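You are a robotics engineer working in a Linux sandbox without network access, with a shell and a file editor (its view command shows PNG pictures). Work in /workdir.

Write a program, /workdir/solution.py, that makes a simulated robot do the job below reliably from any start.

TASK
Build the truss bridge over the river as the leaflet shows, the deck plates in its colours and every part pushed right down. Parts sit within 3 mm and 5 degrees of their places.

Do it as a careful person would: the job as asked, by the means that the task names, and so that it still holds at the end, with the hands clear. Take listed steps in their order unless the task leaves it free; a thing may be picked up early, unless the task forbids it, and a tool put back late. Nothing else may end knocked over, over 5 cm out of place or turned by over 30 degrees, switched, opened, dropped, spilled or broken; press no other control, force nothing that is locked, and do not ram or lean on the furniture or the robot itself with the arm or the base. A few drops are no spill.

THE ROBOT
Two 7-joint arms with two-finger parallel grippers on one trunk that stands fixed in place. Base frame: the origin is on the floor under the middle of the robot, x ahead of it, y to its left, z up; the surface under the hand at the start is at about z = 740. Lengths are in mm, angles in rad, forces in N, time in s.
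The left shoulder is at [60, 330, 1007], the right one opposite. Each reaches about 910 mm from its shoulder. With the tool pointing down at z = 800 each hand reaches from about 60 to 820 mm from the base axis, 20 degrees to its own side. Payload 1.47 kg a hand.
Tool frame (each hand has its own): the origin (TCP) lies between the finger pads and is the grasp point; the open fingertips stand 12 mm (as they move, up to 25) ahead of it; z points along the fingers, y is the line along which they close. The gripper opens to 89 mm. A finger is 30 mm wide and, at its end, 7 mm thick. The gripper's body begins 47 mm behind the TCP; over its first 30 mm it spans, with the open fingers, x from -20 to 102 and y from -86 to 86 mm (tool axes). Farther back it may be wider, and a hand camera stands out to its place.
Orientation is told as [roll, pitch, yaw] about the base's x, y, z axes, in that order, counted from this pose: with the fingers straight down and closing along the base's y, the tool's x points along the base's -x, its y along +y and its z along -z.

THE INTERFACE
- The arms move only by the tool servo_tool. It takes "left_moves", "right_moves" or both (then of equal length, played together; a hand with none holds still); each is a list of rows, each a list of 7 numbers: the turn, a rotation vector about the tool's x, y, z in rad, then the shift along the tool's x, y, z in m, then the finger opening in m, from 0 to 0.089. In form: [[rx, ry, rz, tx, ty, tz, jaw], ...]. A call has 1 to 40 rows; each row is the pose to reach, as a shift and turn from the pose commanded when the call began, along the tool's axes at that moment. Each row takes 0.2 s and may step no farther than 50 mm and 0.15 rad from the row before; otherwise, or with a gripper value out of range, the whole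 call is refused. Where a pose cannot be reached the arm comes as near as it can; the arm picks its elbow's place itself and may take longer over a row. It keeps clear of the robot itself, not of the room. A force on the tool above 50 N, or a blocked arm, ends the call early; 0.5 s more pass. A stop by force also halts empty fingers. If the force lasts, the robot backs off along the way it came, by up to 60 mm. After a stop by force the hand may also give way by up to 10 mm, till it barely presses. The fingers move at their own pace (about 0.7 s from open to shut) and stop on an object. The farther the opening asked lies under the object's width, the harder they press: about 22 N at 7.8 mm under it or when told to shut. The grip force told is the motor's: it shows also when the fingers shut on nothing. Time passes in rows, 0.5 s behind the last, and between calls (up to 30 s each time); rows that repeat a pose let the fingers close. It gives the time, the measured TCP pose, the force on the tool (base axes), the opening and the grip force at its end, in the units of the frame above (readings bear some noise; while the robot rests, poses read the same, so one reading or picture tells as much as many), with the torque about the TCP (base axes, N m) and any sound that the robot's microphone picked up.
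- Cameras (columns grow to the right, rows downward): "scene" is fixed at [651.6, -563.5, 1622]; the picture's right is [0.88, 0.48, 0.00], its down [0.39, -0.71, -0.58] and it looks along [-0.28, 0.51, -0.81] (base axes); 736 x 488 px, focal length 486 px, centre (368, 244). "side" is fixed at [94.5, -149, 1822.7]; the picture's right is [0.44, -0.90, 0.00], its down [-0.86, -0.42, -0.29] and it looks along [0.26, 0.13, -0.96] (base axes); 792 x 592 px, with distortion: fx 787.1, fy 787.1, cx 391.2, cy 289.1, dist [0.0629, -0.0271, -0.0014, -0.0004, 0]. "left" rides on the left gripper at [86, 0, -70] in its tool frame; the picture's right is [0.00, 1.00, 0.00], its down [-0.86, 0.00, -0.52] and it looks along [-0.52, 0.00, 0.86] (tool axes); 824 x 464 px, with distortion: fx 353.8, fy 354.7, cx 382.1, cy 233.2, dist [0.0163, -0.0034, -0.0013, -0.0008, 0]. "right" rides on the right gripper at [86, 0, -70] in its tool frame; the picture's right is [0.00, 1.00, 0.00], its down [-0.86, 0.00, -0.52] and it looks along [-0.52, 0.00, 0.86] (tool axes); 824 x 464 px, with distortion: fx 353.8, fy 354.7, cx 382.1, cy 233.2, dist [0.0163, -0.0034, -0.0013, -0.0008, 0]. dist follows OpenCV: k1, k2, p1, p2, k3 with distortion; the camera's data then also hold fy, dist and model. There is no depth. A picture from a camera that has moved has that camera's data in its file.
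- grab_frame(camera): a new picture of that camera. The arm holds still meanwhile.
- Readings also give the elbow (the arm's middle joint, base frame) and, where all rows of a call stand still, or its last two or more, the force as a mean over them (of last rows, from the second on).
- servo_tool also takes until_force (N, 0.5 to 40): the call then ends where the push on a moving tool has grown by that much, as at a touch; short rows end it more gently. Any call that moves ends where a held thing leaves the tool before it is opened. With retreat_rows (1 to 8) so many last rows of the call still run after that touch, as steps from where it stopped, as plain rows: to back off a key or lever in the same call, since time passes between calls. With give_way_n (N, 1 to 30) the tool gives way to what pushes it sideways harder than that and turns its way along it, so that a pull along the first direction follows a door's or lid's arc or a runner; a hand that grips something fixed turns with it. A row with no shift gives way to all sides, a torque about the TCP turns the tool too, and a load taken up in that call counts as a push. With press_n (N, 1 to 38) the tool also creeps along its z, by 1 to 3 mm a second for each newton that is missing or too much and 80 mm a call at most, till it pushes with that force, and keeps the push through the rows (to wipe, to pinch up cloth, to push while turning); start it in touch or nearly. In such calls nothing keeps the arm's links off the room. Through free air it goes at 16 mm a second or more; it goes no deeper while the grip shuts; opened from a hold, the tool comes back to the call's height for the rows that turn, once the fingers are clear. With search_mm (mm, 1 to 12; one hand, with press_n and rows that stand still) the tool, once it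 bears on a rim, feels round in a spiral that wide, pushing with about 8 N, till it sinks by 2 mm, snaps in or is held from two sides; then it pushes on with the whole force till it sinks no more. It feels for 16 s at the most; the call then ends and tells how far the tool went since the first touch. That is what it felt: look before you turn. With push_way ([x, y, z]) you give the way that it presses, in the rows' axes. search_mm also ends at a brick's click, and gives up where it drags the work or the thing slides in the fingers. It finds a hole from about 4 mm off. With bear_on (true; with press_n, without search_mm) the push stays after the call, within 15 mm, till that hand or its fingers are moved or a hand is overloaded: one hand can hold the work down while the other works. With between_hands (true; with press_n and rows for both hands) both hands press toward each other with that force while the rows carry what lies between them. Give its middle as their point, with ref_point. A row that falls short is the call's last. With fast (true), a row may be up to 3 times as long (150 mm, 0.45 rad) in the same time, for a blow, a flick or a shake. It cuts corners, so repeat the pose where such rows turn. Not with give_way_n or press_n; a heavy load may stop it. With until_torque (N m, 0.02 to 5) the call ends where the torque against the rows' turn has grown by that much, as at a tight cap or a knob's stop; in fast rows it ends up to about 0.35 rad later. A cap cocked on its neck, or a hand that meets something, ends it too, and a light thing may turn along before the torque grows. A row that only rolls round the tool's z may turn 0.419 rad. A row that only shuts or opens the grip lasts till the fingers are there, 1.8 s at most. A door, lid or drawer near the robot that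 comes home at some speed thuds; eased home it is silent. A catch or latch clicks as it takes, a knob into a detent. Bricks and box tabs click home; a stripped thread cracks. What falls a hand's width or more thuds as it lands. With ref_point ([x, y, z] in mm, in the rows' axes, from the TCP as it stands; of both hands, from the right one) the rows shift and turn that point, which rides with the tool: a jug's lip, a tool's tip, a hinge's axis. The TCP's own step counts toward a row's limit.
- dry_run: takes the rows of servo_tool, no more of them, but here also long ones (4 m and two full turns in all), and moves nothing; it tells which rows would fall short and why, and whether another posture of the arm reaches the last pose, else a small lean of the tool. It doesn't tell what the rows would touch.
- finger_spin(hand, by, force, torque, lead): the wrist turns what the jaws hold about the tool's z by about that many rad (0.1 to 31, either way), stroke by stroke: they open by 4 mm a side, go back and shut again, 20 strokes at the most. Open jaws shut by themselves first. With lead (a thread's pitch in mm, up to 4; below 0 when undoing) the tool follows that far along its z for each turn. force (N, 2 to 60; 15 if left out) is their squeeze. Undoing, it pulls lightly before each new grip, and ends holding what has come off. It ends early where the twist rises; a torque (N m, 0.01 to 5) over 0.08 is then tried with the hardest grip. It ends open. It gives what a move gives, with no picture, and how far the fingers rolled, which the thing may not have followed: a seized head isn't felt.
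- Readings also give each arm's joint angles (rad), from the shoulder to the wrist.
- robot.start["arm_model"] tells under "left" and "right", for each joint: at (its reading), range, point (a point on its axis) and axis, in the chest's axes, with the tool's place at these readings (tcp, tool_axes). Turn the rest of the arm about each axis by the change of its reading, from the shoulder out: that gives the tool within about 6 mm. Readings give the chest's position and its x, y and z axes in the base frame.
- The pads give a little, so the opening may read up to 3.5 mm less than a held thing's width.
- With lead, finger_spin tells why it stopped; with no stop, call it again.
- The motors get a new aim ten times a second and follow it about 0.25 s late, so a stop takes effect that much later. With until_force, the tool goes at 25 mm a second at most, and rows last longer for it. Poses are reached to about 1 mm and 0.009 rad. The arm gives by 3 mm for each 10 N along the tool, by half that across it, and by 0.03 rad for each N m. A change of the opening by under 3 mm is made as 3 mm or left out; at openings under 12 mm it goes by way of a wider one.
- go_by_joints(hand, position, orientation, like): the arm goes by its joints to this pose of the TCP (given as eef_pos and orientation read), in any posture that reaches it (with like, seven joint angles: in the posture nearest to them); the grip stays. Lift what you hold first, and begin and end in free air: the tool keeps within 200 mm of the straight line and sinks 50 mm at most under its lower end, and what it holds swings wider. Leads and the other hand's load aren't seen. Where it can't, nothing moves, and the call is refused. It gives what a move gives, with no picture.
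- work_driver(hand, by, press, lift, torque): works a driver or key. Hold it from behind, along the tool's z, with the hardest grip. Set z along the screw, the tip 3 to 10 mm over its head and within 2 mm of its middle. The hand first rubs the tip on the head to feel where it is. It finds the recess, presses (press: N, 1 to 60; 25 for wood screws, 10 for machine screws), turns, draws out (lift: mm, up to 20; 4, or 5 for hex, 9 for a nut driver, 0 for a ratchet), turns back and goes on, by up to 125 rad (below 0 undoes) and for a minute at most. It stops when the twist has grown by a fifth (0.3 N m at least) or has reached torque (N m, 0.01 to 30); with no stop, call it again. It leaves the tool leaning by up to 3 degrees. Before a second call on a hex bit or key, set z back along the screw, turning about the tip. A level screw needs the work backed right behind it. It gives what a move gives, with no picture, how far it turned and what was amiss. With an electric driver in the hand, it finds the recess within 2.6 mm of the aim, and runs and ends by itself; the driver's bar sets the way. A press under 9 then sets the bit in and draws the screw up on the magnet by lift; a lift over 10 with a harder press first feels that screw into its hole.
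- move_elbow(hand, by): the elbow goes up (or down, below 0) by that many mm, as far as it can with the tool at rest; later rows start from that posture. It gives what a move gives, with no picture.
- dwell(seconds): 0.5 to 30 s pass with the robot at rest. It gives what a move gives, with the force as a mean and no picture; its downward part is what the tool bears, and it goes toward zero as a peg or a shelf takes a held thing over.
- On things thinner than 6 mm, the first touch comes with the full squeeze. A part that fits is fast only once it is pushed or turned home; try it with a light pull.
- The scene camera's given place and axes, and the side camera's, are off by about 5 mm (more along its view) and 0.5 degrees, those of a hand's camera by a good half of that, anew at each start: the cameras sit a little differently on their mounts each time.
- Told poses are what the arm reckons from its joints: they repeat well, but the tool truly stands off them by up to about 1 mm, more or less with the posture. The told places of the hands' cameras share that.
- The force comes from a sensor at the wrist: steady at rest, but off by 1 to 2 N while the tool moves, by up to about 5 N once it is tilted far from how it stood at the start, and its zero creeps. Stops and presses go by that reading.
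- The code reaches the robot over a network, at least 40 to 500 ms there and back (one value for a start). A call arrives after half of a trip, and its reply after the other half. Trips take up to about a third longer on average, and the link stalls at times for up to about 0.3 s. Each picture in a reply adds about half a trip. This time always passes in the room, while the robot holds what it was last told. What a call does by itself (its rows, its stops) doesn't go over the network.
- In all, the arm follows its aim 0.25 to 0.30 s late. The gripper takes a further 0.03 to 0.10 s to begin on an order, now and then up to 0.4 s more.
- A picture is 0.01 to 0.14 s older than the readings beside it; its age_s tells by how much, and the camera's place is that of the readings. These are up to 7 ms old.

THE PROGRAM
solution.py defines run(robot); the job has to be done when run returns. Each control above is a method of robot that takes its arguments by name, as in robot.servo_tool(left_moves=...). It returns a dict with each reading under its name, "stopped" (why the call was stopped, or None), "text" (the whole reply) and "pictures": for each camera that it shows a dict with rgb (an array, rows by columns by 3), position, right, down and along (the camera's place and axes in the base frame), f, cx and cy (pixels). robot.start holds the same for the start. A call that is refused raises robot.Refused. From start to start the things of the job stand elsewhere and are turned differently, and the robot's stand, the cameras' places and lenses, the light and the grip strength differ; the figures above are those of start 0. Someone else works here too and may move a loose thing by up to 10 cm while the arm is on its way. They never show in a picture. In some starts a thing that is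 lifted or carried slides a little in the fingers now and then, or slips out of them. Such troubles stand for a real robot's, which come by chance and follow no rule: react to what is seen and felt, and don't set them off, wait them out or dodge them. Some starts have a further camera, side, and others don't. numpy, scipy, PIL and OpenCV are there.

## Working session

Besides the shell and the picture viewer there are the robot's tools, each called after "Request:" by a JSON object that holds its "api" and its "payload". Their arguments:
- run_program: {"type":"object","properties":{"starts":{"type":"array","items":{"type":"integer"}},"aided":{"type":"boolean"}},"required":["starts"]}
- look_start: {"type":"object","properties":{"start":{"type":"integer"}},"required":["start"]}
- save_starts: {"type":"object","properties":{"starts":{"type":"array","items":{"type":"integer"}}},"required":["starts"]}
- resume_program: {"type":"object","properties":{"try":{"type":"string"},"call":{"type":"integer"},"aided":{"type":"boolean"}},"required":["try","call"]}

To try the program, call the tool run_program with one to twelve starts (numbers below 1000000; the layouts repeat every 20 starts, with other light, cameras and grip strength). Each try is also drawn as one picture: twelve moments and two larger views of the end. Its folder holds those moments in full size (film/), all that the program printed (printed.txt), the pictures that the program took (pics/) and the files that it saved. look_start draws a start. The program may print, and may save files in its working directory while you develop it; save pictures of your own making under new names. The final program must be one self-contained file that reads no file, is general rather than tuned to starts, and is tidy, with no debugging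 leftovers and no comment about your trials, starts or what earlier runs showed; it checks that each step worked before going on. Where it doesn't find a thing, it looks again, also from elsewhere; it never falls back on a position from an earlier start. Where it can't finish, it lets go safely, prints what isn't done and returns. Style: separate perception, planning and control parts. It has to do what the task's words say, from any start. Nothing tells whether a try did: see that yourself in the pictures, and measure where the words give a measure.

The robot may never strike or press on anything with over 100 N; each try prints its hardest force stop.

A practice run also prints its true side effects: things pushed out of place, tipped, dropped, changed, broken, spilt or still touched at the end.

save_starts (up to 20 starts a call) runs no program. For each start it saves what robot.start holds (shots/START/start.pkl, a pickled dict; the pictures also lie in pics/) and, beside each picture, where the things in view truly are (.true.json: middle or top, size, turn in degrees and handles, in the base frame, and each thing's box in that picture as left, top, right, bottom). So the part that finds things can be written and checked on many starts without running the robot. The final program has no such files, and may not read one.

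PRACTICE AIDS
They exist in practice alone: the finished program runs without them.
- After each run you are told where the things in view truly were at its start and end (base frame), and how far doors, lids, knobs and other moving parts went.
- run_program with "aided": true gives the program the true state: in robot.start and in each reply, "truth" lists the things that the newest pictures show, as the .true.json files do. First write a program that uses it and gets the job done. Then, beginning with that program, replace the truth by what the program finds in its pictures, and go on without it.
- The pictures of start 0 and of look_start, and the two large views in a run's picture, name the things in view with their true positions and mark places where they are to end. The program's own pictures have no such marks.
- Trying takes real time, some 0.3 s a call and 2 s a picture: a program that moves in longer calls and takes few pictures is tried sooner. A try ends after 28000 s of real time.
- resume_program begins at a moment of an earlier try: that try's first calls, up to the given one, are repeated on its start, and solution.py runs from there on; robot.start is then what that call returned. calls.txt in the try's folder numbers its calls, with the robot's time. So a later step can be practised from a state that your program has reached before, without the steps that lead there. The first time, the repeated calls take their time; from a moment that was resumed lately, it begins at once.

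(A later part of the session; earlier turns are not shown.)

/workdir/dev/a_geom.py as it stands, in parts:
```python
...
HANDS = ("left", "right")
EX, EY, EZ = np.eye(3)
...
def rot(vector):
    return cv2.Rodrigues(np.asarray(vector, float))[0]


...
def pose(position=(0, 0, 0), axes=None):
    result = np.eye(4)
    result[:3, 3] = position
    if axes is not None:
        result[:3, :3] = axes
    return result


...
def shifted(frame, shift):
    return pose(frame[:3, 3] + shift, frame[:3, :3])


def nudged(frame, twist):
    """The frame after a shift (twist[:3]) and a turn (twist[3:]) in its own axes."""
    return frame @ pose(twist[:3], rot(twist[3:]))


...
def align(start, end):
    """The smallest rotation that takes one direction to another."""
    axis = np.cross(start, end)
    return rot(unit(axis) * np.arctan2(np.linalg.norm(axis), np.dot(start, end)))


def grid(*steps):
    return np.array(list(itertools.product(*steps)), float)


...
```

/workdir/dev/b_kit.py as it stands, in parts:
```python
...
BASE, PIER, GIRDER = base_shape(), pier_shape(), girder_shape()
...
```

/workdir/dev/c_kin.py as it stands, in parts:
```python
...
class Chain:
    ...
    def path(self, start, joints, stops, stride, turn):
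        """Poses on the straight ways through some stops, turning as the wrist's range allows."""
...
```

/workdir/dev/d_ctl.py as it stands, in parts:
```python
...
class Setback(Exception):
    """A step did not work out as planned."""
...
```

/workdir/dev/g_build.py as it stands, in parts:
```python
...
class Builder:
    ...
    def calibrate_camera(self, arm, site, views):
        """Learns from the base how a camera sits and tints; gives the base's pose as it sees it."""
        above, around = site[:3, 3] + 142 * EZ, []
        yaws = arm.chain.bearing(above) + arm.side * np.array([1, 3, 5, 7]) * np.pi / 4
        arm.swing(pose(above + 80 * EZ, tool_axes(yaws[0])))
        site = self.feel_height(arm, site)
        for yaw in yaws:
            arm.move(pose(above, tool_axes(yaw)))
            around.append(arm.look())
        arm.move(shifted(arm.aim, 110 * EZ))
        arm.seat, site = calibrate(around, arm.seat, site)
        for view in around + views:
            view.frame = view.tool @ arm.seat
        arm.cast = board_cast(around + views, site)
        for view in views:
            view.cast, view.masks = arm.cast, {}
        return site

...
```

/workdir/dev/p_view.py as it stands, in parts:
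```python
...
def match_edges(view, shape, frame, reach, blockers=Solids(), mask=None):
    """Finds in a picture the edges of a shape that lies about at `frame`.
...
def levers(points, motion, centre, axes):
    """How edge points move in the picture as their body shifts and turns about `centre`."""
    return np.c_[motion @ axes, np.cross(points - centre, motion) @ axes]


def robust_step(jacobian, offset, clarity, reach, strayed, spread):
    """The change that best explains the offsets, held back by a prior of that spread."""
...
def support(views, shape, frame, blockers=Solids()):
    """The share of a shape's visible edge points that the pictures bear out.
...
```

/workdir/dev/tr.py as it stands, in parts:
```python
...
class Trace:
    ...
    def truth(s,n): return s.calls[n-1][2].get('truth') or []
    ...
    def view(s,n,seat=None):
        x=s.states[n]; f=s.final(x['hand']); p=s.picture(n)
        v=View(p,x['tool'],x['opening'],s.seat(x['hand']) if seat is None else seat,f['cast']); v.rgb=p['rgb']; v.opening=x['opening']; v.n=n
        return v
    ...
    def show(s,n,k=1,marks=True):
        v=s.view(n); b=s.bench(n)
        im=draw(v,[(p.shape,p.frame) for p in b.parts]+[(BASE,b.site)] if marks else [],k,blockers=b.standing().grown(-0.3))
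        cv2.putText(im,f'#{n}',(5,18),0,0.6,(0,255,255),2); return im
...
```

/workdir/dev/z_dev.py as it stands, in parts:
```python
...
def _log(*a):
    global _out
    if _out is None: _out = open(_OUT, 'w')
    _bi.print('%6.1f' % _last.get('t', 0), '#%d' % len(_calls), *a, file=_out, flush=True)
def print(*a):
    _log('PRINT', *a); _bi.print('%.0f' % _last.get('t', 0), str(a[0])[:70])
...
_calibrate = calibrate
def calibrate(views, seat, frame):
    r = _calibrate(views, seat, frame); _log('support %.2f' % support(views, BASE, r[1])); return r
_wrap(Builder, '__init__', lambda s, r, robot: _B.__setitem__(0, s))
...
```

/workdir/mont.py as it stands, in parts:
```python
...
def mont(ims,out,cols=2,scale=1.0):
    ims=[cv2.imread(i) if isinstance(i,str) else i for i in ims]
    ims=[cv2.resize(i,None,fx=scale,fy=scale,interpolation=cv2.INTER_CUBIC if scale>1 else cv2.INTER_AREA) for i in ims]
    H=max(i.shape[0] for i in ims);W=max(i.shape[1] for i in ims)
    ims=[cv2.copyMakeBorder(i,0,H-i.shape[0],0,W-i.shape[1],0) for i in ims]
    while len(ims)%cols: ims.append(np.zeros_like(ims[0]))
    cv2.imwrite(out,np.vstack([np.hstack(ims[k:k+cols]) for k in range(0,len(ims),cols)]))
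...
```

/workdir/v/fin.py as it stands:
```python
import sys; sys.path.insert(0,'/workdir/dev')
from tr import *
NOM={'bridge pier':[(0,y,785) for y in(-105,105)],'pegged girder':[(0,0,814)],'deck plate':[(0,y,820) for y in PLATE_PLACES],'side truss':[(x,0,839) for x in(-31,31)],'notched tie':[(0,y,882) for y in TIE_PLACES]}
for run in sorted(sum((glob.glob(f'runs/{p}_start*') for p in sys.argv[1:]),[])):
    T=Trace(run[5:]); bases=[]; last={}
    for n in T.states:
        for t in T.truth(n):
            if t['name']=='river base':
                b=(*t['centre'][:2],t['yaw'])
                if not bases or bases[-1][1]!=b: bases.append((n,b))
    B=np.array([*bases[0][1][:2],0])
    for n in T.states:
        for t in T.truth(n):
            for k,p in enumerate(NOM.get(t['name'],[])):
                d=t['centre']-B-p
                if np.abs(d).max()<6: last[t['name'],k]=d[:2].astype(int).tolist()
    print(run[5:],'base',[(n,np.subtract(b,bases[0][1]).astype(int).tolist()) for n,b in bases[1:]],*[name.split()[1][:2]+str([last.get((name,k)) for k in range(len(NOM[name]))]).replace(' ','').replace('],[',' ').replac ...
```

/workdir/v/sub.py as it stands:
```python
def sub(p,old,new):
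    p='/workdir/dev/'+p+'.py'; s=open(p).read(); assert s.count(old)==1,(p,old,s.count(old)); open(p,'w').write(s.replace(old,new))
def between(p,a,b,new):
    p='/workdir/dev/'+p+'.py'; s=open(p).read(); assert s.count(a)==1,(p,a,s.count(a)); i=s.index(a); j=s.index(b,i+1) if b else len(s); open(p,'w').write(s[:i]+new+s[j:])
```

View /workdir/v/a.png

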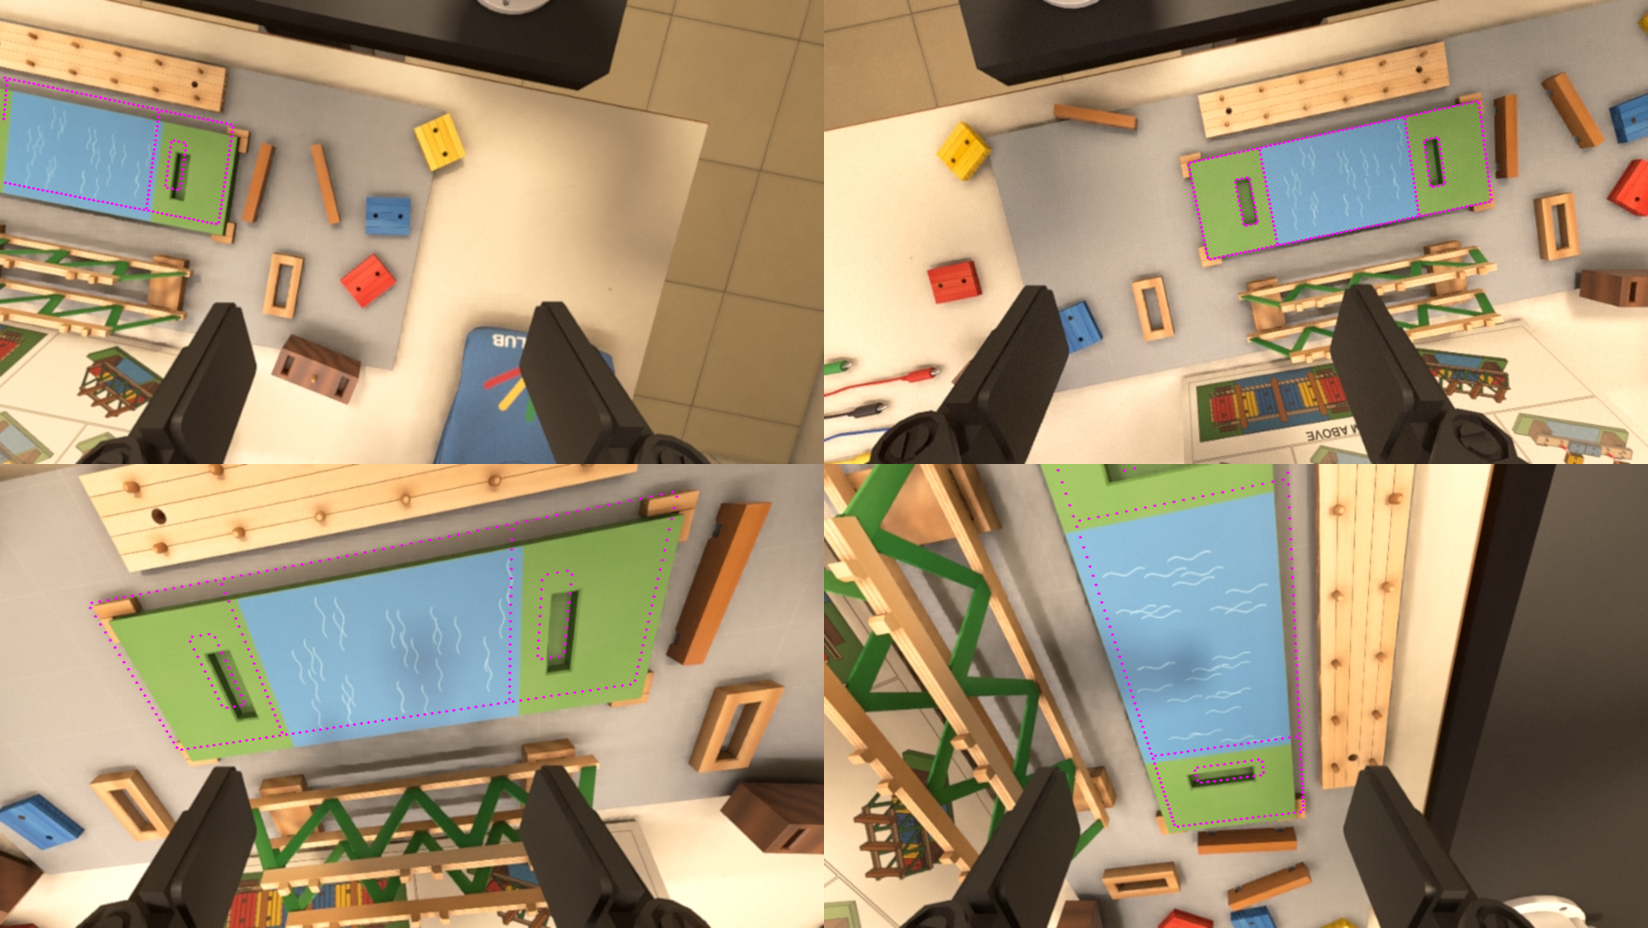

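```bash
cd /workdir && export OMP_NUM_THREADS=1 OPENBLAS_NUM_THREADS=1 && cat > v/k1.py <<'E'
import sys; sys.path.insert(0,'dev')
from tr import *
rng=np.random.default_rng(0)
def cal2(views,seat,frame):
    trials=[]
    for shift in grid(*[(0,-9,9)]*2,[0]):
        s,f=calibrate(views,seat,shifted(frame,shift))
        for v in views: v.frame=v.tool@s
        trials.append((support(views,BASE,f),s,f))
    return max(trials,key=lambda t:t[0]),[round(t[0],2) for t in trials]
for d in sorted(glob.glob('runs/013_start*'))[int(sys.argv[1])::2]:
    T=Trace(d[5:])
    for hand in HANDS:
        N=[n for n in T.states if T.states[n]['hand']==hand][1:5]
        seat=T.states[N[0]]['seat']; views=[T.view(n,seat) for n in N]
        c=[t for n in N for t in T.truth(n) if t['name']=='river base'][0]['centre']
        a=rng.uniform(0,7); t0=time.time()
        f=pose(np.array(c)+[15*np.cos(a),15*np.sin(a),0],rot(EZ*(-np.pi/2+rng.normal()*0.015)))
        (w,s,f),all_=cal2(views,seat,f)
        print(d[-3:],hand,'%.2f'%w,f[:3,3]-c,s[:3,3],list(map(float,all_)),'%.1fs'%(time.time()-t0))
E
python v/k1.py 0 > v/o0.txt & python v/k1.py 1 > v/o1.txt; wait; cat v/o0.txt v/o1.txt
```

```text
200 left 0.77 [0.38 0.01 0.01] [ 86.87  -1.38 -72.14] [0.49, 0.49, 0.77, 0.21, 0.22, 0.32, 0.49, 0.38, 0.77] 0.5s
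200 right 0.78 [0.04 0.07 0.  ] [ 88.78   0.05 -76.68] [0.35, 0.35, 0.22, 0.78, 0.78, 0.35, 0.34, 0.34, 0.13] 0.5s
202 left 0.79 [ 0.05  0.35 -0.  ] [ 89.06   1.49 -75.21] [0.17, 0.16, 0.4, 0.79, 0.53, 0.79, 0.16, 0.2, 0.33] 0.5s
202 right 0.77 [ 0.24 -0.07 -0.  ] [ 87.23   3.95 -68.97] [0.52, 0.52, 0.77, 0.2, 0.2, 0.39, 0.52, 0.52, 0.77] 0.5s
204 left 0.73 [-0.65 -0.37  0.04] [ 82.95  -2.32 -63.71] [0.11, 0.13, 0.38, 0.22, 0.19, 0.36, 0.73, 0.48, 0.73] 0.5s
204 right 0.80 [-0.02 -0.07 -0.  ] [ 85.57   0.44 -71.43] [0.16, 0.18, 0.4, 0.8, 0.51, 0.8, 0.19, 0.19, 0.35] 0.4s
208 left 0.76 [ 0.04  0.35 -0.  ] [ 85.58  -0.64 -71.31] [0.39, 0.18, 0.39, 0.76, 0.48, 0.76, 0.32, 0.17, 0.32] 0.4s
208 right 0.78 [ 0.07  0.42 -0.  ] [ 85.96   0.11 -70.7 ] [0.52, 0.37, 0.78, 0.52, 0.52, 0.78, 0.14, 0.09, 0.34] 0.5s
212 left 0.72 [-0.26  0.25  0.01] [ 84.73  -2.78 -69.76] [0.23, 0.27, 0.25, 0.72, 0.32, 0.72, 0.18, 0.12, 0.2] 0.5s
212 right 0.78 [-0.12 -0.07 -0.  ] [ 86.31   0.24 -71.95] [0.52, 0.77, 0.2, 0.21, 0.4, 0.23, 0.52, 0.78, 0.52] 0.5s
217 left 0.70 [-0.52 -0.85  0.04] [ 88.39   1.35 -67.93] [0.28, 0.29, 0.09, 0.41, 0.7, 0.27, 0.29, 0.29, 0.11] 0.5s
217 right 0.77 [ 0.18 -0.19  0.  ] [ 84.25  -0.03 -69.13] [0.51, 0.51, 0.77, 0.23, 0.32, 0.43, 0.33, 0.35, 0.77] 0.4s
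201 left 0.80 [0.42 0.56 0.  ] [ 84.9   -0.1  -67.71] [0.53, 0.53, 0.8, 0.22, 0.2, 0.33, 0.53, 0.53, 0.8] 0.5s
201 right 0.75 [-0.08  0.26 -0.  ] [ 85.06  -3.71 -74.46] [0.32, 0.37, 0.19, 0.75, 0.75, 0.48, 0.31, 0.31, 0.17] 0.5s
203 left 0.79 [0.22 0.29 0.08] [ 87.13   0.9  -71.85] [0.24, 0.22, 0.43, 0.79, 0.52, 0.79, 0.21, 0.17, 0.33] 0.5s
203 right 0.77 [-0.19  0.38  0.  ] [ 86.18  -1.52 -67.18] [0.51, 0.51, 0.77, 0.22, 0.18, 0.39, 0.51, 0.51, 0.77] 0.5s
205 left 0.79 [ 0.54  0.76 -0.  ] [ 87.25   1.63 -72.4 ] [0.37, 0.3, 0.43, 0.1, 0.11, 0.31, 0.46, 0.51, 0.79] 0.5s
205 right 0.76 [ 0.35 -0.02  0.  ] [ 90.4    1.8  -76.75] [0.24, 0.24, 0.7, 0.76, 0.51, 0.76, 0.23, 0.11, 0.32] 0.5s
210 left 0.74 [1.36 0.76 0.  ] [ 87.35  -0.98 -69.5 ] [0.74, 0.32, 0.74, 0.74, 0.5, 0.74, 0.3, 0.15, 0.3] 0.4s
210 right 0.75 [-0.19 -0.07 -0.02] [ 83.87   1.85 -72.65] [0.5, 0.31, 0.75, 0.21, 0.27, 0.75, 0.2, 0.19, 0.18] 0.4s
213 left 0.69 [-0.02 -0.27 -0.  ] [ 86.74  -0.13 -67.91] [0.35, 0.12, 0.35, 0.69, 0.48, 0.69, 0.29, 0.16, 0.29] 0.5s
213 right 0.71 [-0.27  0.03 -0.  ] [ 85.45  -0.98 -71.45] [0.25, 0.71, 0.26, 0.13, 0.33, 0.13, 0.46, 0.71, 0.46] 0.5s
218 left 0.78 [0.29 0.02 0.  ] [ 87.21   0.87 -72.19] [0.32, 0.34, 0.1, 0.78, 0.78, 0.26, 0.34, 0.34, 0.16] 0.5s
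218 right 0.70 [ 0.14 -0.11  0.01] [ 83.79   1.06 -68.18] [0.46, 0.45, 0.7, 0.24, 0.29, 0.7, 0.45, 0.3, 0.7] 0.4s
```

```bash
cd /workdir && export OMP_NUM_THREADS=1 OPENBLAS_NUM_THREADS=1 && python - <<'E'
import sys; sys.path.insert(0,'v')
from sub import *
between('p_view','def calibrate(views, seat, frame):',None,'''def fit_seat(views, seat, frame):
    """Fits a hand camera's seat together with the pose of the base, whose height is known."""
    spread = [4, 4, 4, 0.01, 0.01, 0.01, 10, 10, 0.05, 0.003, 0.003, 0.05]
    strayed = np.zeros(12)
    for reach in (14, 10, 6, 4, 3, 2, 2):
        rows = []
        for view in views:
            view.frame = view.tool @ seat
            points, motion, offset, clarity = match_edges(view, BASE, frame, reach)
            rows.append((np.c_[-levers(points, motion, view.eye, view.frame[:3, :3]),
                               levers(points, motion, frame[:3, 3], frame[:3, :3])], offset, clarity))
        step = robust_step(*map(np.concatenate, zip(*rows)), reach, strayed, spread)
        strayed += step
        seat, frame = nudged(seat, step[:6]), nudged(frame, step[6:])
    return support(views, BASE, frame), seat, frame


def calibrate(views, seat, frame):
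    """The seat and the base's pose that the pictures bear out best, and how well they do."""
    worth, seat, frame = max((fit_seat(views, seat, shifted(frame, shift))
                              for shift in grid(*[range(-16, 17, 8)] * 2, [0])), key=lambda item: item[0])
    return worth, seat, pose(frame[:3, 3], align(frame[:3, 2], EZ) @ frame[:3, :3])
''')
sub('g_build','''        arm.seat, site = calibrate(around, arm.seat, site)
''','''        worth, arm.seat, site = calibrate(around, arm.seat, site)
        if worth < 0.5:
            raise Setback(f"The {arm.hand} hand's camera does not see the base as expected.")
''')
sub('z_dev',"_log('support %.2f' % support(views, BASE, r[1]))","_log('support %.2f' % r[0])")
E
python v/fin.py 012 013; ls runs/013_start200; cat runs/013_start200/printed.txt | tail; grep -n "lowered\|pressed\|seats" runs/013_start200/out.txt | cut -c1-170 | head -70
```

```text
012_start111 base [(271, [1, 0, 0]), (309, [0, 0, 0]), (336, [0, 1, 0])] pi1,1 0,1 gi1,1 pl2,1 2,1 2,1 1,1 1,1 0,1 tr1,0 1,2 ti1,1 1,1 0,1
012_start113 base [(49, [1, -1, 0]), (153, [1, 0, 0]), (218, [1, -1, 0])] pi1,-1 1,-1 gi1,-2 pl2,-2 2,-2 1,-2 2,-1 2,-2 2,-2 tr1,-1 1,-1 ti1,-1 2,-2 1,-1
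012_start114 base [(86, [1, 1, 0]), (381, [1, -1, 0])] pi1,0 1,0 gi2,-1 pl2,0 2,0 2,0 2,-1 1,-1 1,-1 tr1,0 1,0 ti1,0 1,1 1,0
012_start115 base [(228, [1, 0, 0]), (308, [1, 1, 0]), (328, [1, -1, 0])] pi1,-1 1,-1 gi1,-1 pl1,-1 2,-1 2,-1 2,-1 2,-1 2,-2 tr1,-1 1,-2 ti1,-1 1,-2 1,-1
012_start116 base [(69, [0, 1, 0]), (168, [1, 1, 0]), (192, [-1, 0, 0]), (222, [-1, 1, 0]), (241, [-1, 0, 0]), (361, [0, 1, 0])] pi-1,1 0,1 gi-1,2 pl-1,2 -1,2 -1,2 -1,2 -1,2 0,2 tr0,2 0,2 ti0,2 0,2 0,2
012_start117 base [(68, [0, 1, 0]), (71, [0, 0, 0]), (148, [0, 1, 0]), (234, [0, 0, 0])] pi1,0 0,0 gi1,1 pl2,1 1,1 0,1 1,0 1,0 0,1 tr0,1 0,0 ti0,0 1,0 0,0
012_start118 base [(49, [0, -1, 0]), (72, [1, -1, 0])] pi1,-1 1,-1 gi2,0 pl2,0 2,0 2,0 2,0 1,0 1,0 tr1,0 1,0 ti1,0 1,0 0,0
012_start119 base [(67, [0, 1, 0])] pi-1,1,None giNone plNone,None,None,None,None,None trNone,None tiNone,None,None
012_start121 base [(159, [1, 0, 0])] pi1,-1 0,-1 gi2,-1 pl2,-1 2,-1 2,-1 2,-1 2,-1 1,-2 tr1,-1 1,-1 ti2,-1 1,-1 1,-1
012_start125 base [(173, [1, 0, 0]), (304, [1, -1, 0])] pi1,0 1,0 gi2,-1 pl2,-1 2,0 2,0 2,-1 2,-1 2,0 tr1,0 1,0 ti1,0 2,0 1,0
012_start126 base [(67, [-1, 0, 0]), (270, [0, 0, 0])] pi0,0 -1,1 gi-1,1 pl0,1 0,2 0,1 0,1 -1,1 -1,1 tr0,0 0,0 ti-1,0,None,0,0
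012_start129 base [(50, [1, -1, 0]), (247, [0, 0, 0])] pi0,0 1,0 gi1,-1 pl0,-1 1,-1 1,-1 1,-1 1,-1 2,-1 tr0,0 0,-1 ti0,-1 1,-1 1,-1
013_start200 base [(57, [1, 1, 0]), (92, [0, 1, 0]), (164, [1, 1, 0]), (297, [1, -1, 0]), (299, [0, 1, 0]), (304, [0, -1, 0]), (387, [0, 1, 0])] pi0,0 0,0 gi0,1 pl0,1 0,1 0,1 0,1 0,0 0,0 tr0,0 0,1 ti0,0 0,0 0,0
013_start201 base [(58, [-1, 0, 0]), (61, [0, 0, 0]), (129, [0, -1, 0]), (150, [0, 0, 0]), (245, [0, -1, 0]), (267, [0, 0, 0]), (307, [0, -1, 0])] pi0,0 1,-1 gi1,0 pl1,0 1,0 1,0 2,0 2,0 2,0 tr1,-1,None tiNone,None,None
013_start202 base [(57, [1, 1, 0]), (78, [1, 0, 0]), (155, [1, 1, 0])] pi1,1 1,1 gi2,2 pl2,2 2,2 2,2 2,2 3,2 2,1 tr1,0,None tiNone,None,None
013_start203 base [(57, [1, -1, 0]), (77, [0, -1, 0]), (80, [0, 0, 0]), (156, [0, -1, 0]), (190, [0, 0, 0]), (306, [0, -1, 0])] pi1,-1 1,-1 gi1,0 pl1,1 1,0 2,1 2,0 2,0 1,0 tr1,0 1,0 ti1,-1 1,0 1,0
013_start204 base [(184, [1, 0, 0]), (469, [1, -1, 0])] pi1,-1 1,-1 gi2,0 pl2,0 2,0 2,0 2,0 2,0 2,0 tr1,0 1,0 ti1,0 2,0 2,0
013_start205 base [(152, [1, 0, 0])] pi1,0 1,0 gi2,-1 pl2,-1 2,-1 2,-2 2,-1 3,-1 2,-2 tr2,-1 2,-1 ti1,-1 2,-1 1,-1
013_start208 base [(78, [0, 1, 0])] pi1,1 0,1 gi2,1 pl2,1 2,1 2,2 2,1 1,1 1,1 tr1,0 1,1 ti0,0,None,None
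013_start210 base [(98, [0, -1, 0]), (100, [-1, 1, 0]), (105, [-1, 0, 0]), (112, [0, 0, 0]), (134, [0, 1, 0]), (190, [0, 0, 0]), (192, [0, 1, 0]), (204, [-1, 1, 0]), (282, [0, -1, 0]), (284, [-1, 0, 0]), (289, [-1, 1, 0]), (329, [1, 1, 0]), (336, [0, -1, 0]), (343, [0, 1, 0]), (371, [-1, 1, 0]), (376, [-1, 0, 0]), (383, [0, -1, 0]), (390, [1, 0, 0]), (419, [1, 1, 0]), (424, [0, -1, 0]), (426, [0, 1, 0]), (431, [-1, 1, 0]), (438, [0, 1, 0]), (497, [0, -1, 0]), (499, [0, 0, 0]), (509, [-1, 1, 0]), (594, [0, 1, 0]), (596, [-1, 1, 0]), (601, [0, 1, 0]), (606, [0, 0, 0]), (636, [0, 1, 0]), (643, [1, 1, 0]), (685, [-1, 0, 0]), (687, [0, 1, 0]), (699, [0, 0, 0]), (704, [-1, 1, 0]), (733, [-1, 0, 0]), (735, [-1, 1, 0]), (788, [1, 1, 0]), (795, [-1, 0, 0]), (830, [0, -1, 0]), (837, [0, 0, 0]), (839, [0, 1, 0]), (844, [0, 0, 0]), (849, [0, 1, 0]), (878, [-1, 1, 0]), (880, [0, 1, 0]), (887, [-1, 1, 0]), (892, [0, 1, 0]), (927, [0, 0, 0]), (929, [0, 1, 0]), (934, [-1, -1, 0]), (936, [-1, 0, 0]), (941, [0, 1, 0]), (946, [0, 0, 0]), (976, [-1, 0, 0]), (983, [0, 0, 0]), (985, [0, 1, 0]), (990, [-1, -1, 0]), (995, [-1, 0, 0]), (1025, [-1, -1, 0]), (1032, [0, 0, 0]), (1034, [-1, 1, 0]), (1039, [0, 1, 0]), (1074, [-1, 1, 0]), (1081, [0, 1, 0]), (1088, [-1, 1, 0])] piNone,None giNone plNone,None,None,None,None,None trNone,None tiNone,None,None
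013_start212 base [(57, [1, 0, 0])] pi0,0 1,0 gi2,0 plNone,None,2,0 2,0 2,0,None trNone,None tiNone,None,None
013_start213 base [(57, [0, 1, 0]), (141, [1, 1, 0]), (159, [1, -1, 0]), (205, [1, 0, 0]), (305, [1, 1, 0])] pi1,0 1,0 gi1,0 pl1,0 1,0 1,0 1,0 1,-1 1,0 tr1,1 1,0 ti1,1 1,1 1,0
013_start217 base [(78, [1, 0, 0]), (239, [0, 1, 0])] pi-1,0 1,0 gi0,0 pl-1,0 0,0 0,0 1,-1 2,-1 2,-1 tr0,0 0,0 ti0,0 1,0 1,0
013_start218 base [(80, [0, -1, 0]), (321, [1, -1, 0]), (514, [1, 0, 0])] pi1,0 1,0 gi1,0 pl2,-1 2,0 2,0 1,0 1,-1 1,-1 tr1,0 1,-1 ti1,0 1,0 0,0
calls.txt
film
film.png
out.txt
pics
printed.txt
solution.py
trace.pkl
190 The part slipped out of the fingers.
281 The part slipped out of the fingers.
356 The part slipped out of the fingers.
434 The fingers did not close on the plate.
754 The part slipped out of the fingers.
956 The bridge is built.
36: 140.2 #54   lowered 6.6 F [-0.2, 0.0, -0.5] off [0.1 0.1 6.6] [-0.2  0.2 -0. ]
38: 157.9 #55   pressed {'search_mm': 3} [ 0.8  1.6 -6.8] F [3.0, -1.1, 5.4]
39: 159.5 #56   pressed {} [-0.1  0.1 -0.3] F [2.6, 0.1, 9.5]
41: 159.5 #57   seats True [[0.5, 0.4, 0.3], [0.5, 0.7, 0.5]]
43: 167.5 #62   seats True [[0.5, 1.5, 0.1], [0.5, 1.6, 0.3]]
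76: 232.0 #89   lowered 6.3 F [0.0, -0.5, -0.7] off [-0.3 -0.   6.3] [-0.2  0.1  0.1]
78: 249.7 #90   pressed {'search_mm': 3} [-0.6  0.7 -7.1] F [-3.0, -6.5, 8.7]
79: 251.2 #91   pressed {} [0.2 0.  0. ] F [-3.9, -6.2, 12.5]
81: 251.2 #92   seats True [[-0.6, 0.1, -0.1], [-0.6, 0.1, 0.0]]
83: 260.1 #97   seats True [[-0.6, -0.4, -1.2], [-0.6, -0.6, -1.2]]
115: 331.9 #125   lowered 0.2 F [-0.5, 0.2, 0.7] off [-0.3 -0.4  0.2] [-0.1  0.  -0.3]
116: 333.5 #126   pressed {} [ 0.1 -0.1  0. ] F [-3.8, 2.1, 11.8]
118: 333.5 #127   seats True [[0.3, -0.6, -0.1], [-0.8, -0.6, 0.6]]
120: 341.1 #132   seats True [[0.9, -0.3, -1.2], [-0.4, -0.3, -0.2]]
151: 402.2 #159   lowered -0.4 F [-0.5, -0.3, 1.2] off [ 0.3  0.1 -0.4] [-0.   0.1  0.2]
152: 403.7 #160   pressed {} [ 0.4 -0.2 -0.1] F [-4.4, 2.4, 10.6]
154: 403.7 #161   seats True [[0.7, -0.1, -0.4], [0.7, -0.0, -0.3]]
156: 411.0 #166   seats True [[1.5, 0.2, -0.4], [1.5, 0.3, -0.4]]
184: 477.8 #193   lowered -0.8 F [-0.3, 1.0, 0.8] off [-0.2  0.4 -0.8] [-0.3  0.1 -0.3]
185: 479.4 #194   pressed {} [ 0.8  0.5 -0.1] F [-3.6, -2.6, 11.3]
187: 479.4 #195   seats True [[0.6, 0.8, -0.4], [0.6, 0.8, -0.5]]
189: 487.4 #200   seats True [[0.9, 1.3, 0.2], [0.9, 1.3, 0.3]]
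198: 516.8 #212   lowered 0.6 F [0.5, 0.0, 0.6] off [ 0.2 -0.4  0.6] [-0.3 -0.2  0. ]
199: 518.3 #213   pressed {} [ 0.4  0.4 -0.5] F [-0.9, -2.4, 8.9]
201: 518.3 #214   seats True [[0.6, 0.2, 0.6], [0.6, 0.3, 0.6]]
203: 525.7 #219   seats True [[0.6, 0.6, 1.8], [0.6, 0.6, 1.6]]
212: 557.7 #233   lowered 0.2 F [0.1, -0.1, 1.4] off [-0.2  0.1  0.2] [ 0.  -0.2 -0.1]
213: 559.2 #234   pressed {} [ 0.4 -0.3 -0.2] F [-3.6, 1.3, 10.9]
215: 559.2 #235   seats True [[0.5, -0.1, -0.1], [0.5, -0.0, 0.0]]
217: 566.6 #240   seats True [[0.6, 1.2, 0.6], [0.6, 1.3, 0.5]]
226: 597.9 #253   lowered -0.0 F [-0.2, -0.1, 1.0] off [ 0.3 -0.3 -0. ] [-0.3 -0.2 -0. ]
227: 599.4 #254   pressed {} [ 0.4  0.  -0.5] F [-3.0, 0.0, 10.1]
229: 599.4 #255   seats True [[0.7, -0.9, -0.0], [0.7, -1.0, -0.0]]
231: 606.9 #260   seats True [[1.2, -0.5, -0.0], [1.2, -0.6, 0.1]]
239: 635.0 #272   lowered 0.1 F [0.2, 0.0, 0.6] off [-0.8 -0.1  0.1] [-0.2 -0.3 -0. ]
240: 636.6 #273   pressed {} [ 0.7  0.7 -0.4] F [-2.7, -1.5, 9.0]
242: 636.6 #274   seats True [[-0.0, 0.4, 0.6], [-0.0, 0.3, 0.6]]
244: 644.5 #279   seats True [[0.0, 0.3, 0.5], [0.0, 0.1, 0.4]]
254: 680.2 #294   lowered 8.4 F [-0.7, 0.6, -0.3] off [0.1 1.6 8.4] [-0.2 -0.2  0.1]
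256: 697.8 #295   pressed {'search_mm': 3} [-1.4  1.3 -7. ] F [0.1, -3.8, 7.3]
257: 699.3 #296   pressed {} [0.2 0.2 0. ] F [-0.1, -1.3, 10.1]
259: 699.3 #297   seats False [[-0.7, 1.0, -1.1], [0.1, 1.1, 6.8]]
263: 708.2 #301   lowered 9.3 F [-0.6, 0.2, 0.9] off [0.6 0.4 9.3] [-0.   0.3 -0.2]
266: 713.1 #302   pressed {'search_mm': 3} [-1.9  3.1 -6.4] F [0.2, -0.6, 0.2]
267: 714.6 #303   pressed {} [ 1.3 -0.4 -0.2] F [-2.2, 3.4, 11.5]
269: 714.6 #304   seats False [[-0.3, -1.7, -3.3], [0.2, -1.2, 10.4]]
273: 723.4 #308   lowered 9.5 F [-0.1, 0.8, 1.0] off [ 0.5 -0.2  9.5] [-0.2 -0.   0.2]
276: 726.9 #309   pressed {'search_mm': 3} [-0.6  4.3 -6.2] F [-0.1, 0.2, 0.9]
277: 728.5 #310   pressed {} [ 0.9  0.1 -0.1] F [-1.0, 2.2, 9.4]
279: 728.5 #311   seats True [[0.2, 3.6, 1.2], [1.4, 3.6, 1.1]]
281: 736.7 #316   seats True [[0.3, -0.3, 0.1], [0.9, -0.3, 0.4]]
303: 802.3 #344   lowered 0.4 F [-0.4, -0.7, 0.8] off [0.4 0.  0.4] [0.2 0.2 0.4]
304: 803.8 #345   pressed {} [ 1.  -0.1 -0.2] F [-1.5, 1.0, 11.2]
306: 803.8 #346   seats True [[0.9, 0.5, 1.1], [2.2, 0.5, -0.5]]
308: 811.6 #351   seats True [[0.4, 0.1, -0.8], [1.9, 0.1, -1.5]]
317: 835.6 #362   lowered 1.6 F [-0.1, -0.4, 0.7] off [ 0.9 -0.2  1.6] [-0.2 -0.1  0. ]
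318: 837.1 #363   pressed {} [ 0.6 -0.1 -2.2] F [-0.5, 0.6, 7.6]
320: 837.1 #364   seats True [[-0.8, -0.6, 0.1], [-0.8, -0.6, 0.2]]
322: 844.6 #369   seats True [[1.8, -0.1, 1.2], [1.8, -0.2, 0.8]]
332: 884.2 #384   lowered 12.1 F [0.6, 0.0, 0.3] off [ 0.8 -0.4 12.1] [-0.2 -0.5 -0.3]
334: 902.1 #385   pressed {'search_mm': 3} [ -0.2  -0.2 -10.8] F [0.5, 3.8, 7.4]
335: 903.6 #386   pressed {} [-0.1 -0.2 -0.1] F [0.5, 4.1, 8.9]
337: 903.6 #387   seats True [[-0.1, 0.3, 0.3], [-0.1, -1.5, 1.9]]
339: 911.0 #392   seats True [[-0.9, 0.6, 0.9], [-0.9, -1.0, 1.2]]
349: 941.0 #405   lowered 1.5 F [-0.4, -0.3, 0.8] off [-0.1  0.3  1.5] [ 0.3 -0.   0.3]
350: 942.5 #406   pressed {} [ 1.4 -0.1 -0.7] F [-1.0, 0.9, 9.2]
352: 942.5 #407   seats True [[-0.9, 0.1, 0.4], [-0.9, 0.3, 0.3]]
354: 950.0 #412   seats True [[-0.8, 0.3, -0.8], [-0.8, 0.6, -0.6]]
```

```bash
cd /workdir && export OMP_NUM_THREADS=1 OPENBLAS_NUM_THREADS=1 && python v/drops.py 013 | cut -c1-170; cat dev/data.py
```

```text
200 #71 pier 20 of 23 tool [255, 75, 86] -> ([277, 84, 22], -92.0, 0) | +16s Move right wood pier
200 #105 girder REAL tool [0, -101, 48] -> None | +15s Move left wood girder
200 #139 plate 3 of 4 tool [-322, 40, 49] -> None | +22s Move left blue plate
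200 #325 truss 0 of 11 tool [-3, 153, 188] -> None | +20s Move left wood truss
201 #90 girder 4 of 26 tool [0, -107, 97] -> ([2, -105, 2], -80.0, 0) | +14s Move left wood girder
201 #205 plate REAL tool [-315, 91, 140] -> ([-306, 118, -2], 24.0, 0) | +0s PRINT The part slipped
201 #219 plate 3 of 4 tool [-309, 123, 48] -> None | +15s Move left red plate
201 #283 truss 7 of 11 tool [0, -30, 183] -> ([5, -125, -5], -92.0, 88) | +0s PRINT The part slipped
202 #113 plate 22 of 27 tool [-71, -39, 107] -> ([-107, -72, 6], 22.0, 18) | +19s Move right blue plate
202 #193 plate 3 of 4 tool [389, -33, 45] -> ([398, -34, -7], 91.0, 16) | +20s Move right yellow plate
202 #271 truss 6 of 11 tool [-1, -30, 182] -> ([-5, 62, 30], -90.0, 40) | +170s Move left wood truss
203 #247 truss 1 of 11 tool [0, 102, 185] -> None | +12s Move right wood truss
203 #321 tie 11 of 18 tool [108, 35, 172] -> ([112, 79, -1], -7.0, 90) | +16s Move left wood tie
203 #337 tie 1 of 4 tool [-218, -50, 50] -> None | +12s Move left wood tie
204 #237 truss 4 of 11 tool [0, 22, 185] -> None | +18s Move left wood truss
204 #318 tie 5 of 24 tool [-213, -82, 61] -> ([-254, -65, -1], 91.0, 90) | +13s Move left wood tie
204 #355 tie 17 of 29 tool [173, -55, 159] -> ([198, -87, -1], 7.0, 90) | +0s PRINT The part slipped
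205 #51 pier 7 of 25 tool [-223, 117, 87] -> ([-263, 195, 6], 0.0, 100) | +14s Move left wood pier
205 #182 plate 14 of 26 tool [124, 50, 105] -> ([148, 79, 3], 1.0, 13) | +16s Move right blue plate
205 #301 truss 1 of 11 tool [-1, 103, 186] -> None | +20s Move left wood truss
205 #354 tie 0 of 11 tool [-192, 84, 138] -> None | +13s Move left wood tie
205 #411 tie 4 of 23 tool [389, -97, 185] -> None | +0s PRINT The part slipped
208 #134 plate 8 of 20 tool [195, 41, 105] -> ([254, 96, 9], -24.0, 21) | +17s Move right blue plate
208 #296 truss 0 of 4 tool [0, 153, 109] -> ([1, 153, 46], -90.0, 0) | +26s Move right wood truss
208 #343 tie 18 of 19 tool [-77, 3, 173] -> ([-52, 3, 130], -89.0, 180) | +16s Move left wood tie
208 #359 tie 28 of 30 tool [-75, -1, 181] -> ([-72, -11, 133], -4.0, 90) | +11s Move right wood tie
210 #466 pier 12 of 17 tool [-105, -4, 124] -> ([-132, 23, 36], 103.0, 0) | +13s Move left wood pier
212 #91 girder 19 of 26 tool [0, -59, 101] -> ([-2, -94, 9], 26.0, 10) | +17s Move left wood girder
212 #170 plate 17 of 26 tool [135, -100, 100] -> ([141, -165, -2], -173.0, 26) | +14s Move right yellow plate
212 #205 plate 9 of 17 tool [118, -87, 102] -> ([145, -168, -753], 156.0, 0) | +0s PRINT The part slipped
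213 #96 girder REAL tool [-2, 0, 88] -> ([-1, 0, 56], -89.0, 0) | +20s Move left wood girder
213 #218 plate 7 of 20 tool [-211, -105, 86] -> ([-252, -33, 14], 166.0, 0) | +16s Move left red plate
213 #318 tie 6 of 12 tool [-123, -15, 169] -> ([-186, -40, 1], -92.0, 0) | +0s PRINT The part slipped
213 #335 tie 4 of 10 tool [-131, -33, 176] -> None | +0s PRINT The part slipped
217 #277 tie 2 of 12 tool [-205, -89, 159] -> None | +18s Move left wood tie
217 #296 tie 6 of 12 tool [-119, -29, 166] -> ([-250, -74, -1], -90.0, 90) | +15s Move left wood tie
218 #93 girder REAL tool [0, -85, 101] -> ([-2, -110, 6], 20.0, 11) | +16s Move left wood girder
218 #151 plate 18 of 23 tool [51, 4, 113] -> ([57, 63, 8], 0.0, 31) | +13s Move right blue plate
218 #243 plate 0 of 17 tool [-299, 131, 78] -> None | +14s Move left red plate
218 #348 truss 9 of 11 tool [0, -31, 157] -> ([2, -30, 81], -90.0, 0) | +18s Move left wood truss
218 #432 tie 10 of 26 tool [-137, 131, 171] -> ([-152, 127, 8], 12.0, 9) | +0s PRINT The part slipped
218 #447 tie 8 of 20 tool [-121, 73, 167] -> ([-159, 76, -1], -178.0, 90) | +11s Move left wood tie
import pickle,glob,os,numpy as np,cv2
np.set_printoptions(precision=2,suppress=True,linewidth=170)
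def load(run):
    return pickle.load(open(f'/workdir/runs/{run}/log.pkl','rb'))
def runs(prefix): return [os.path.basename(d) for d in sorted(glob.glob(f'/workdir/runs/{prefix}_start*'))]
def code(*names):
    return ''.join(open(f'/workdir/dev/{n}.py').read() for n in names)
def tool_of(l):
    r,p,y=l[3][l[1]+'_orientation']; return G['pose'](l[3][l[1]+'_eef_pos'],G['tool_axes'](y,p,r))
def view_of(l,corr=np.eye(4)):
    v=G['View'](l[2],corr); v.rgb=l[2]['rgb']
    if l[1] in('left','right'):
        v.tool=tool_of(l); v.opening=l[3][l[1]+'_opening']; v.blockers=G['fingers'](v.opening).grown(1.0).moved(v.tool)
    return v
NAME={'river base':'BASE','bridge pier':'PIER','pegged girder':'GIRDER','deck plate':'PLATE','side truss':'TRUSS','notched tie':'TIE'}
def true_pose(t):
    n=t['name']; yaw=np.radians(t['yaw'])+(np.pi/2 if n in('bridge pier','notched tie') else 0)
    c=np.array(t['centre'],float)+[0,0,{'pegged girder':-4,'side truss':-34}.get(n,0)]
    return G['pose'](c,G['rot']([0,0,yaw]))
def draw(v,items,k=2,box=None,blockers=None):
    im=cv2.resize(np.ascontiguousarray(v.rgb[:,:,::-1]),None,fx=k,fy=k,interpolation=cv2.INTER_CUBIC)
    for sh,fr,*c in items:
        p,_,_=sh.edges(fr,v.eye); ok=v.shows(p)
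        if blockers is not None: ok&=~blockers.hide(p,v.eye)
        for u in v.project(p[ok]):
            u=((u+0.5)*k-0.5); cv2.circle(im,(int(round(u[0]*16)),int(round(u[1]*16))),12,c[0] if c else (255,0,255),-1,cv2.LINE_AA,4)
    if box is not None: x,y,w,h=[int(b*k) for b in box]; im=im[max(0,y):y+h,max(0,x):x+w]
    return im
def draw_solids(im,v,S,k=2,col=(0,255,0)):
    for c in S.corners():
        h=cv2.convexHull(((v.project(c)+0.5)*k-0.5).astype(np.float32)).astype(np.int32); cv2.polylines(im,[h],True,col,1,cv2.LINE_AA)
    return im
G={}
def use(g,*names):
    exec(code(*names),g); G.update(g)
def ortho(items,o,ax,ay,rx,ry,k,shape=None):
    # items: (view, frame); plane o+x*ax+y*ay in the frame
    xs=np.arange(rx[0],rx[1],1/k); ys=np.arange(ry[1],ry[0],-1/k)
    X,Y=np.meshgrid(xs,ys); P=np.array(o)+X[...,None]*ax+Y[...,None]*ay
    acc=[]
    for v,fr in items:
        W=G['apply'](fr,P.reshape(-1,3)); ok=v.shows(W).reshape(X.shape)
        im=G['sample'](v.rgb.astype(np.float32),v.project(W).reshape(*X.shape,2)); im[~ok]=np.nan; acc.append(im)
    import warnings; warnings.simplefilter('ignore')
    im=np.nan_to_num(np.nanmedian(acc,0))[:,:,::-1].astype(np.uint8).copy()
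    st=10 if k<8 else 5
    for x in range(int(np.ceil(rx[0]/st))*st,int(rx[1]),st):
        u=int(round((x-rx[0])*k)); im[::4,u]=255,255,0
        if x%(2*st)==0: cv2.putText(im,str(x),(u+2,12),0,0.4,(255,255,255),1)
    for y in range(int(np.ceil(ry[0]/st))*st,int(ry[1]),st):
        u=min(im.shape[0]-1,int(round((ry[1]-y)*k))); im[u,::4]=255,255,0
        if y%(2*st)==0: cv2.putText(im,str(y),(2,u-2),0,0.4,(255,255,255),1)
    return im
```

```bash
cd /workdir && for d in runs/009_* runs/010_* runs/012_* runs/013_*; do [ -f $d/out.txt ] && awk -v d=$d '/ Move /{part=$6} / picked /{n++} / DROP /{inj=1} /STOP.*left the tool/{ if(!inj) printf "%s %s lift %d t=%s\n", d, part, n, $1; inj=0} END{tot+=n}' $d/out.txt; done; grep -h " picked " runs/009_*/out.txt runs/010_*/out.txt runs/012_*/out.txt runs/013_*/out.txt | wc -l; grep -h " picked " runs/012_start111/out.txt | cut -c1-60; grep -h "left the tool" runs/012_*/out.txt | head -3
```

```text
runs/010_start102 plate lift 9 t=429.3
runs/010_start103 tie lift 15 t=562.0
runs/010_start104 plate lift 4 t=200.1
runs/010_start108 plate lift 5 t=265.1
runs/012_start114 pier lift 1 t=121.3
runs/012_start115 pier lift 2 t=133.2
runs/012_start115 tie lift 16 t=764.3
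runs/012_start119 pier lift 1 t=111.1
runs/012_start125 girder lift 2 t=212.4
runs/013_start200 girder lift 3 t=281.2
runs/013_start201 plate lift 9 t=383.8
runs/013_start213 girder lift 3 t=228.8
runs/013_start218 girder lift 3 t=208.8
528
 103.0 #42   picked 31.9 28.0 to [519.3 165.4 785.7]
 142.6 #63   picked 31.9 27.5 to [521.2 -44.9 785.9]
 187.8 #85   picked 46.1 28.1 to [519.8  60.4 811. ]
 223.1 #105   picked 49.9 28.0 to [521.   82.2 820.6]
 261.4 #126   picked 49.9 27.7 to [521.2  38.  820.7]
 294.8 #146   picked 49.9 27.5 to [520.3 126.5 821.1]
 325.8 #165   picked 49.9 27.1 to [521.4  -5.9 820.6]
 358.4 #184   picked 49.9 28.0 to [521.1 -49.6 820.7]
 508.6 #227   picked 49.9 28.1 to [489.  310.3 756.7]
 536.8 #244   picked 49.9 27.6 to [520.8 170.5 820.7]
 564.4 #263   picked 6.0 27.6 to [489.1  60.1 843.1]
 596.1 #283   picked 6.0 27.7 to [551.4  59.9 843.2]
 628.5 #302   picked 12.0 27.9 to [520.4 134.7 882.8]
 687.3 #328   picked 12.0 27.8 to [521.  -14.8 882.9]
 753.4 #358   picked 12.0 27.8 to [519.9  61.5 883.2]
 121.3 #44    STOP stopped in row 22 (right hand): the held thing left the tool; the commanded pose is now the measured one
 133.2 #64    STOP stopped in row 17 (right hand): the held thing left the tool; the commanded pose is now the measured one
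 764.3 #399    STOP stopped in row 4 (left hand): the held thing left the tool; the commanded pose is now the measured one
```

```bash
cd /workdir && export OMP_NUM_THREADS=1 OPENBLAS_NUM_THREADS=1 && python - <<'E'
import sys; sys.path.insert(0,'dev')
from tr import *
ims=[]
for run,n0 in (('013_start201',283),('013_start202',271),('013_start208',359)):
    T=Trace(run); N=[n for n in T.states if n>n0][:12]; print(run,N)
    ims+=[T.show(n,0.75,False) for n in N[:3]]
mont(ims,'v/a.png',3)
E
```

```text
013_start201 [287, 289, 291, 293, 297, 300, 304, 307, 309, 313, 315, 317]
013_start202 [275, 278, 281, 284, 286, 288, 291, 294, 296, 300, 302, 304]
013_start208 [362, 364, 366, 369, 373, 376, 380, 382, 387, 390, 392, 396]
```

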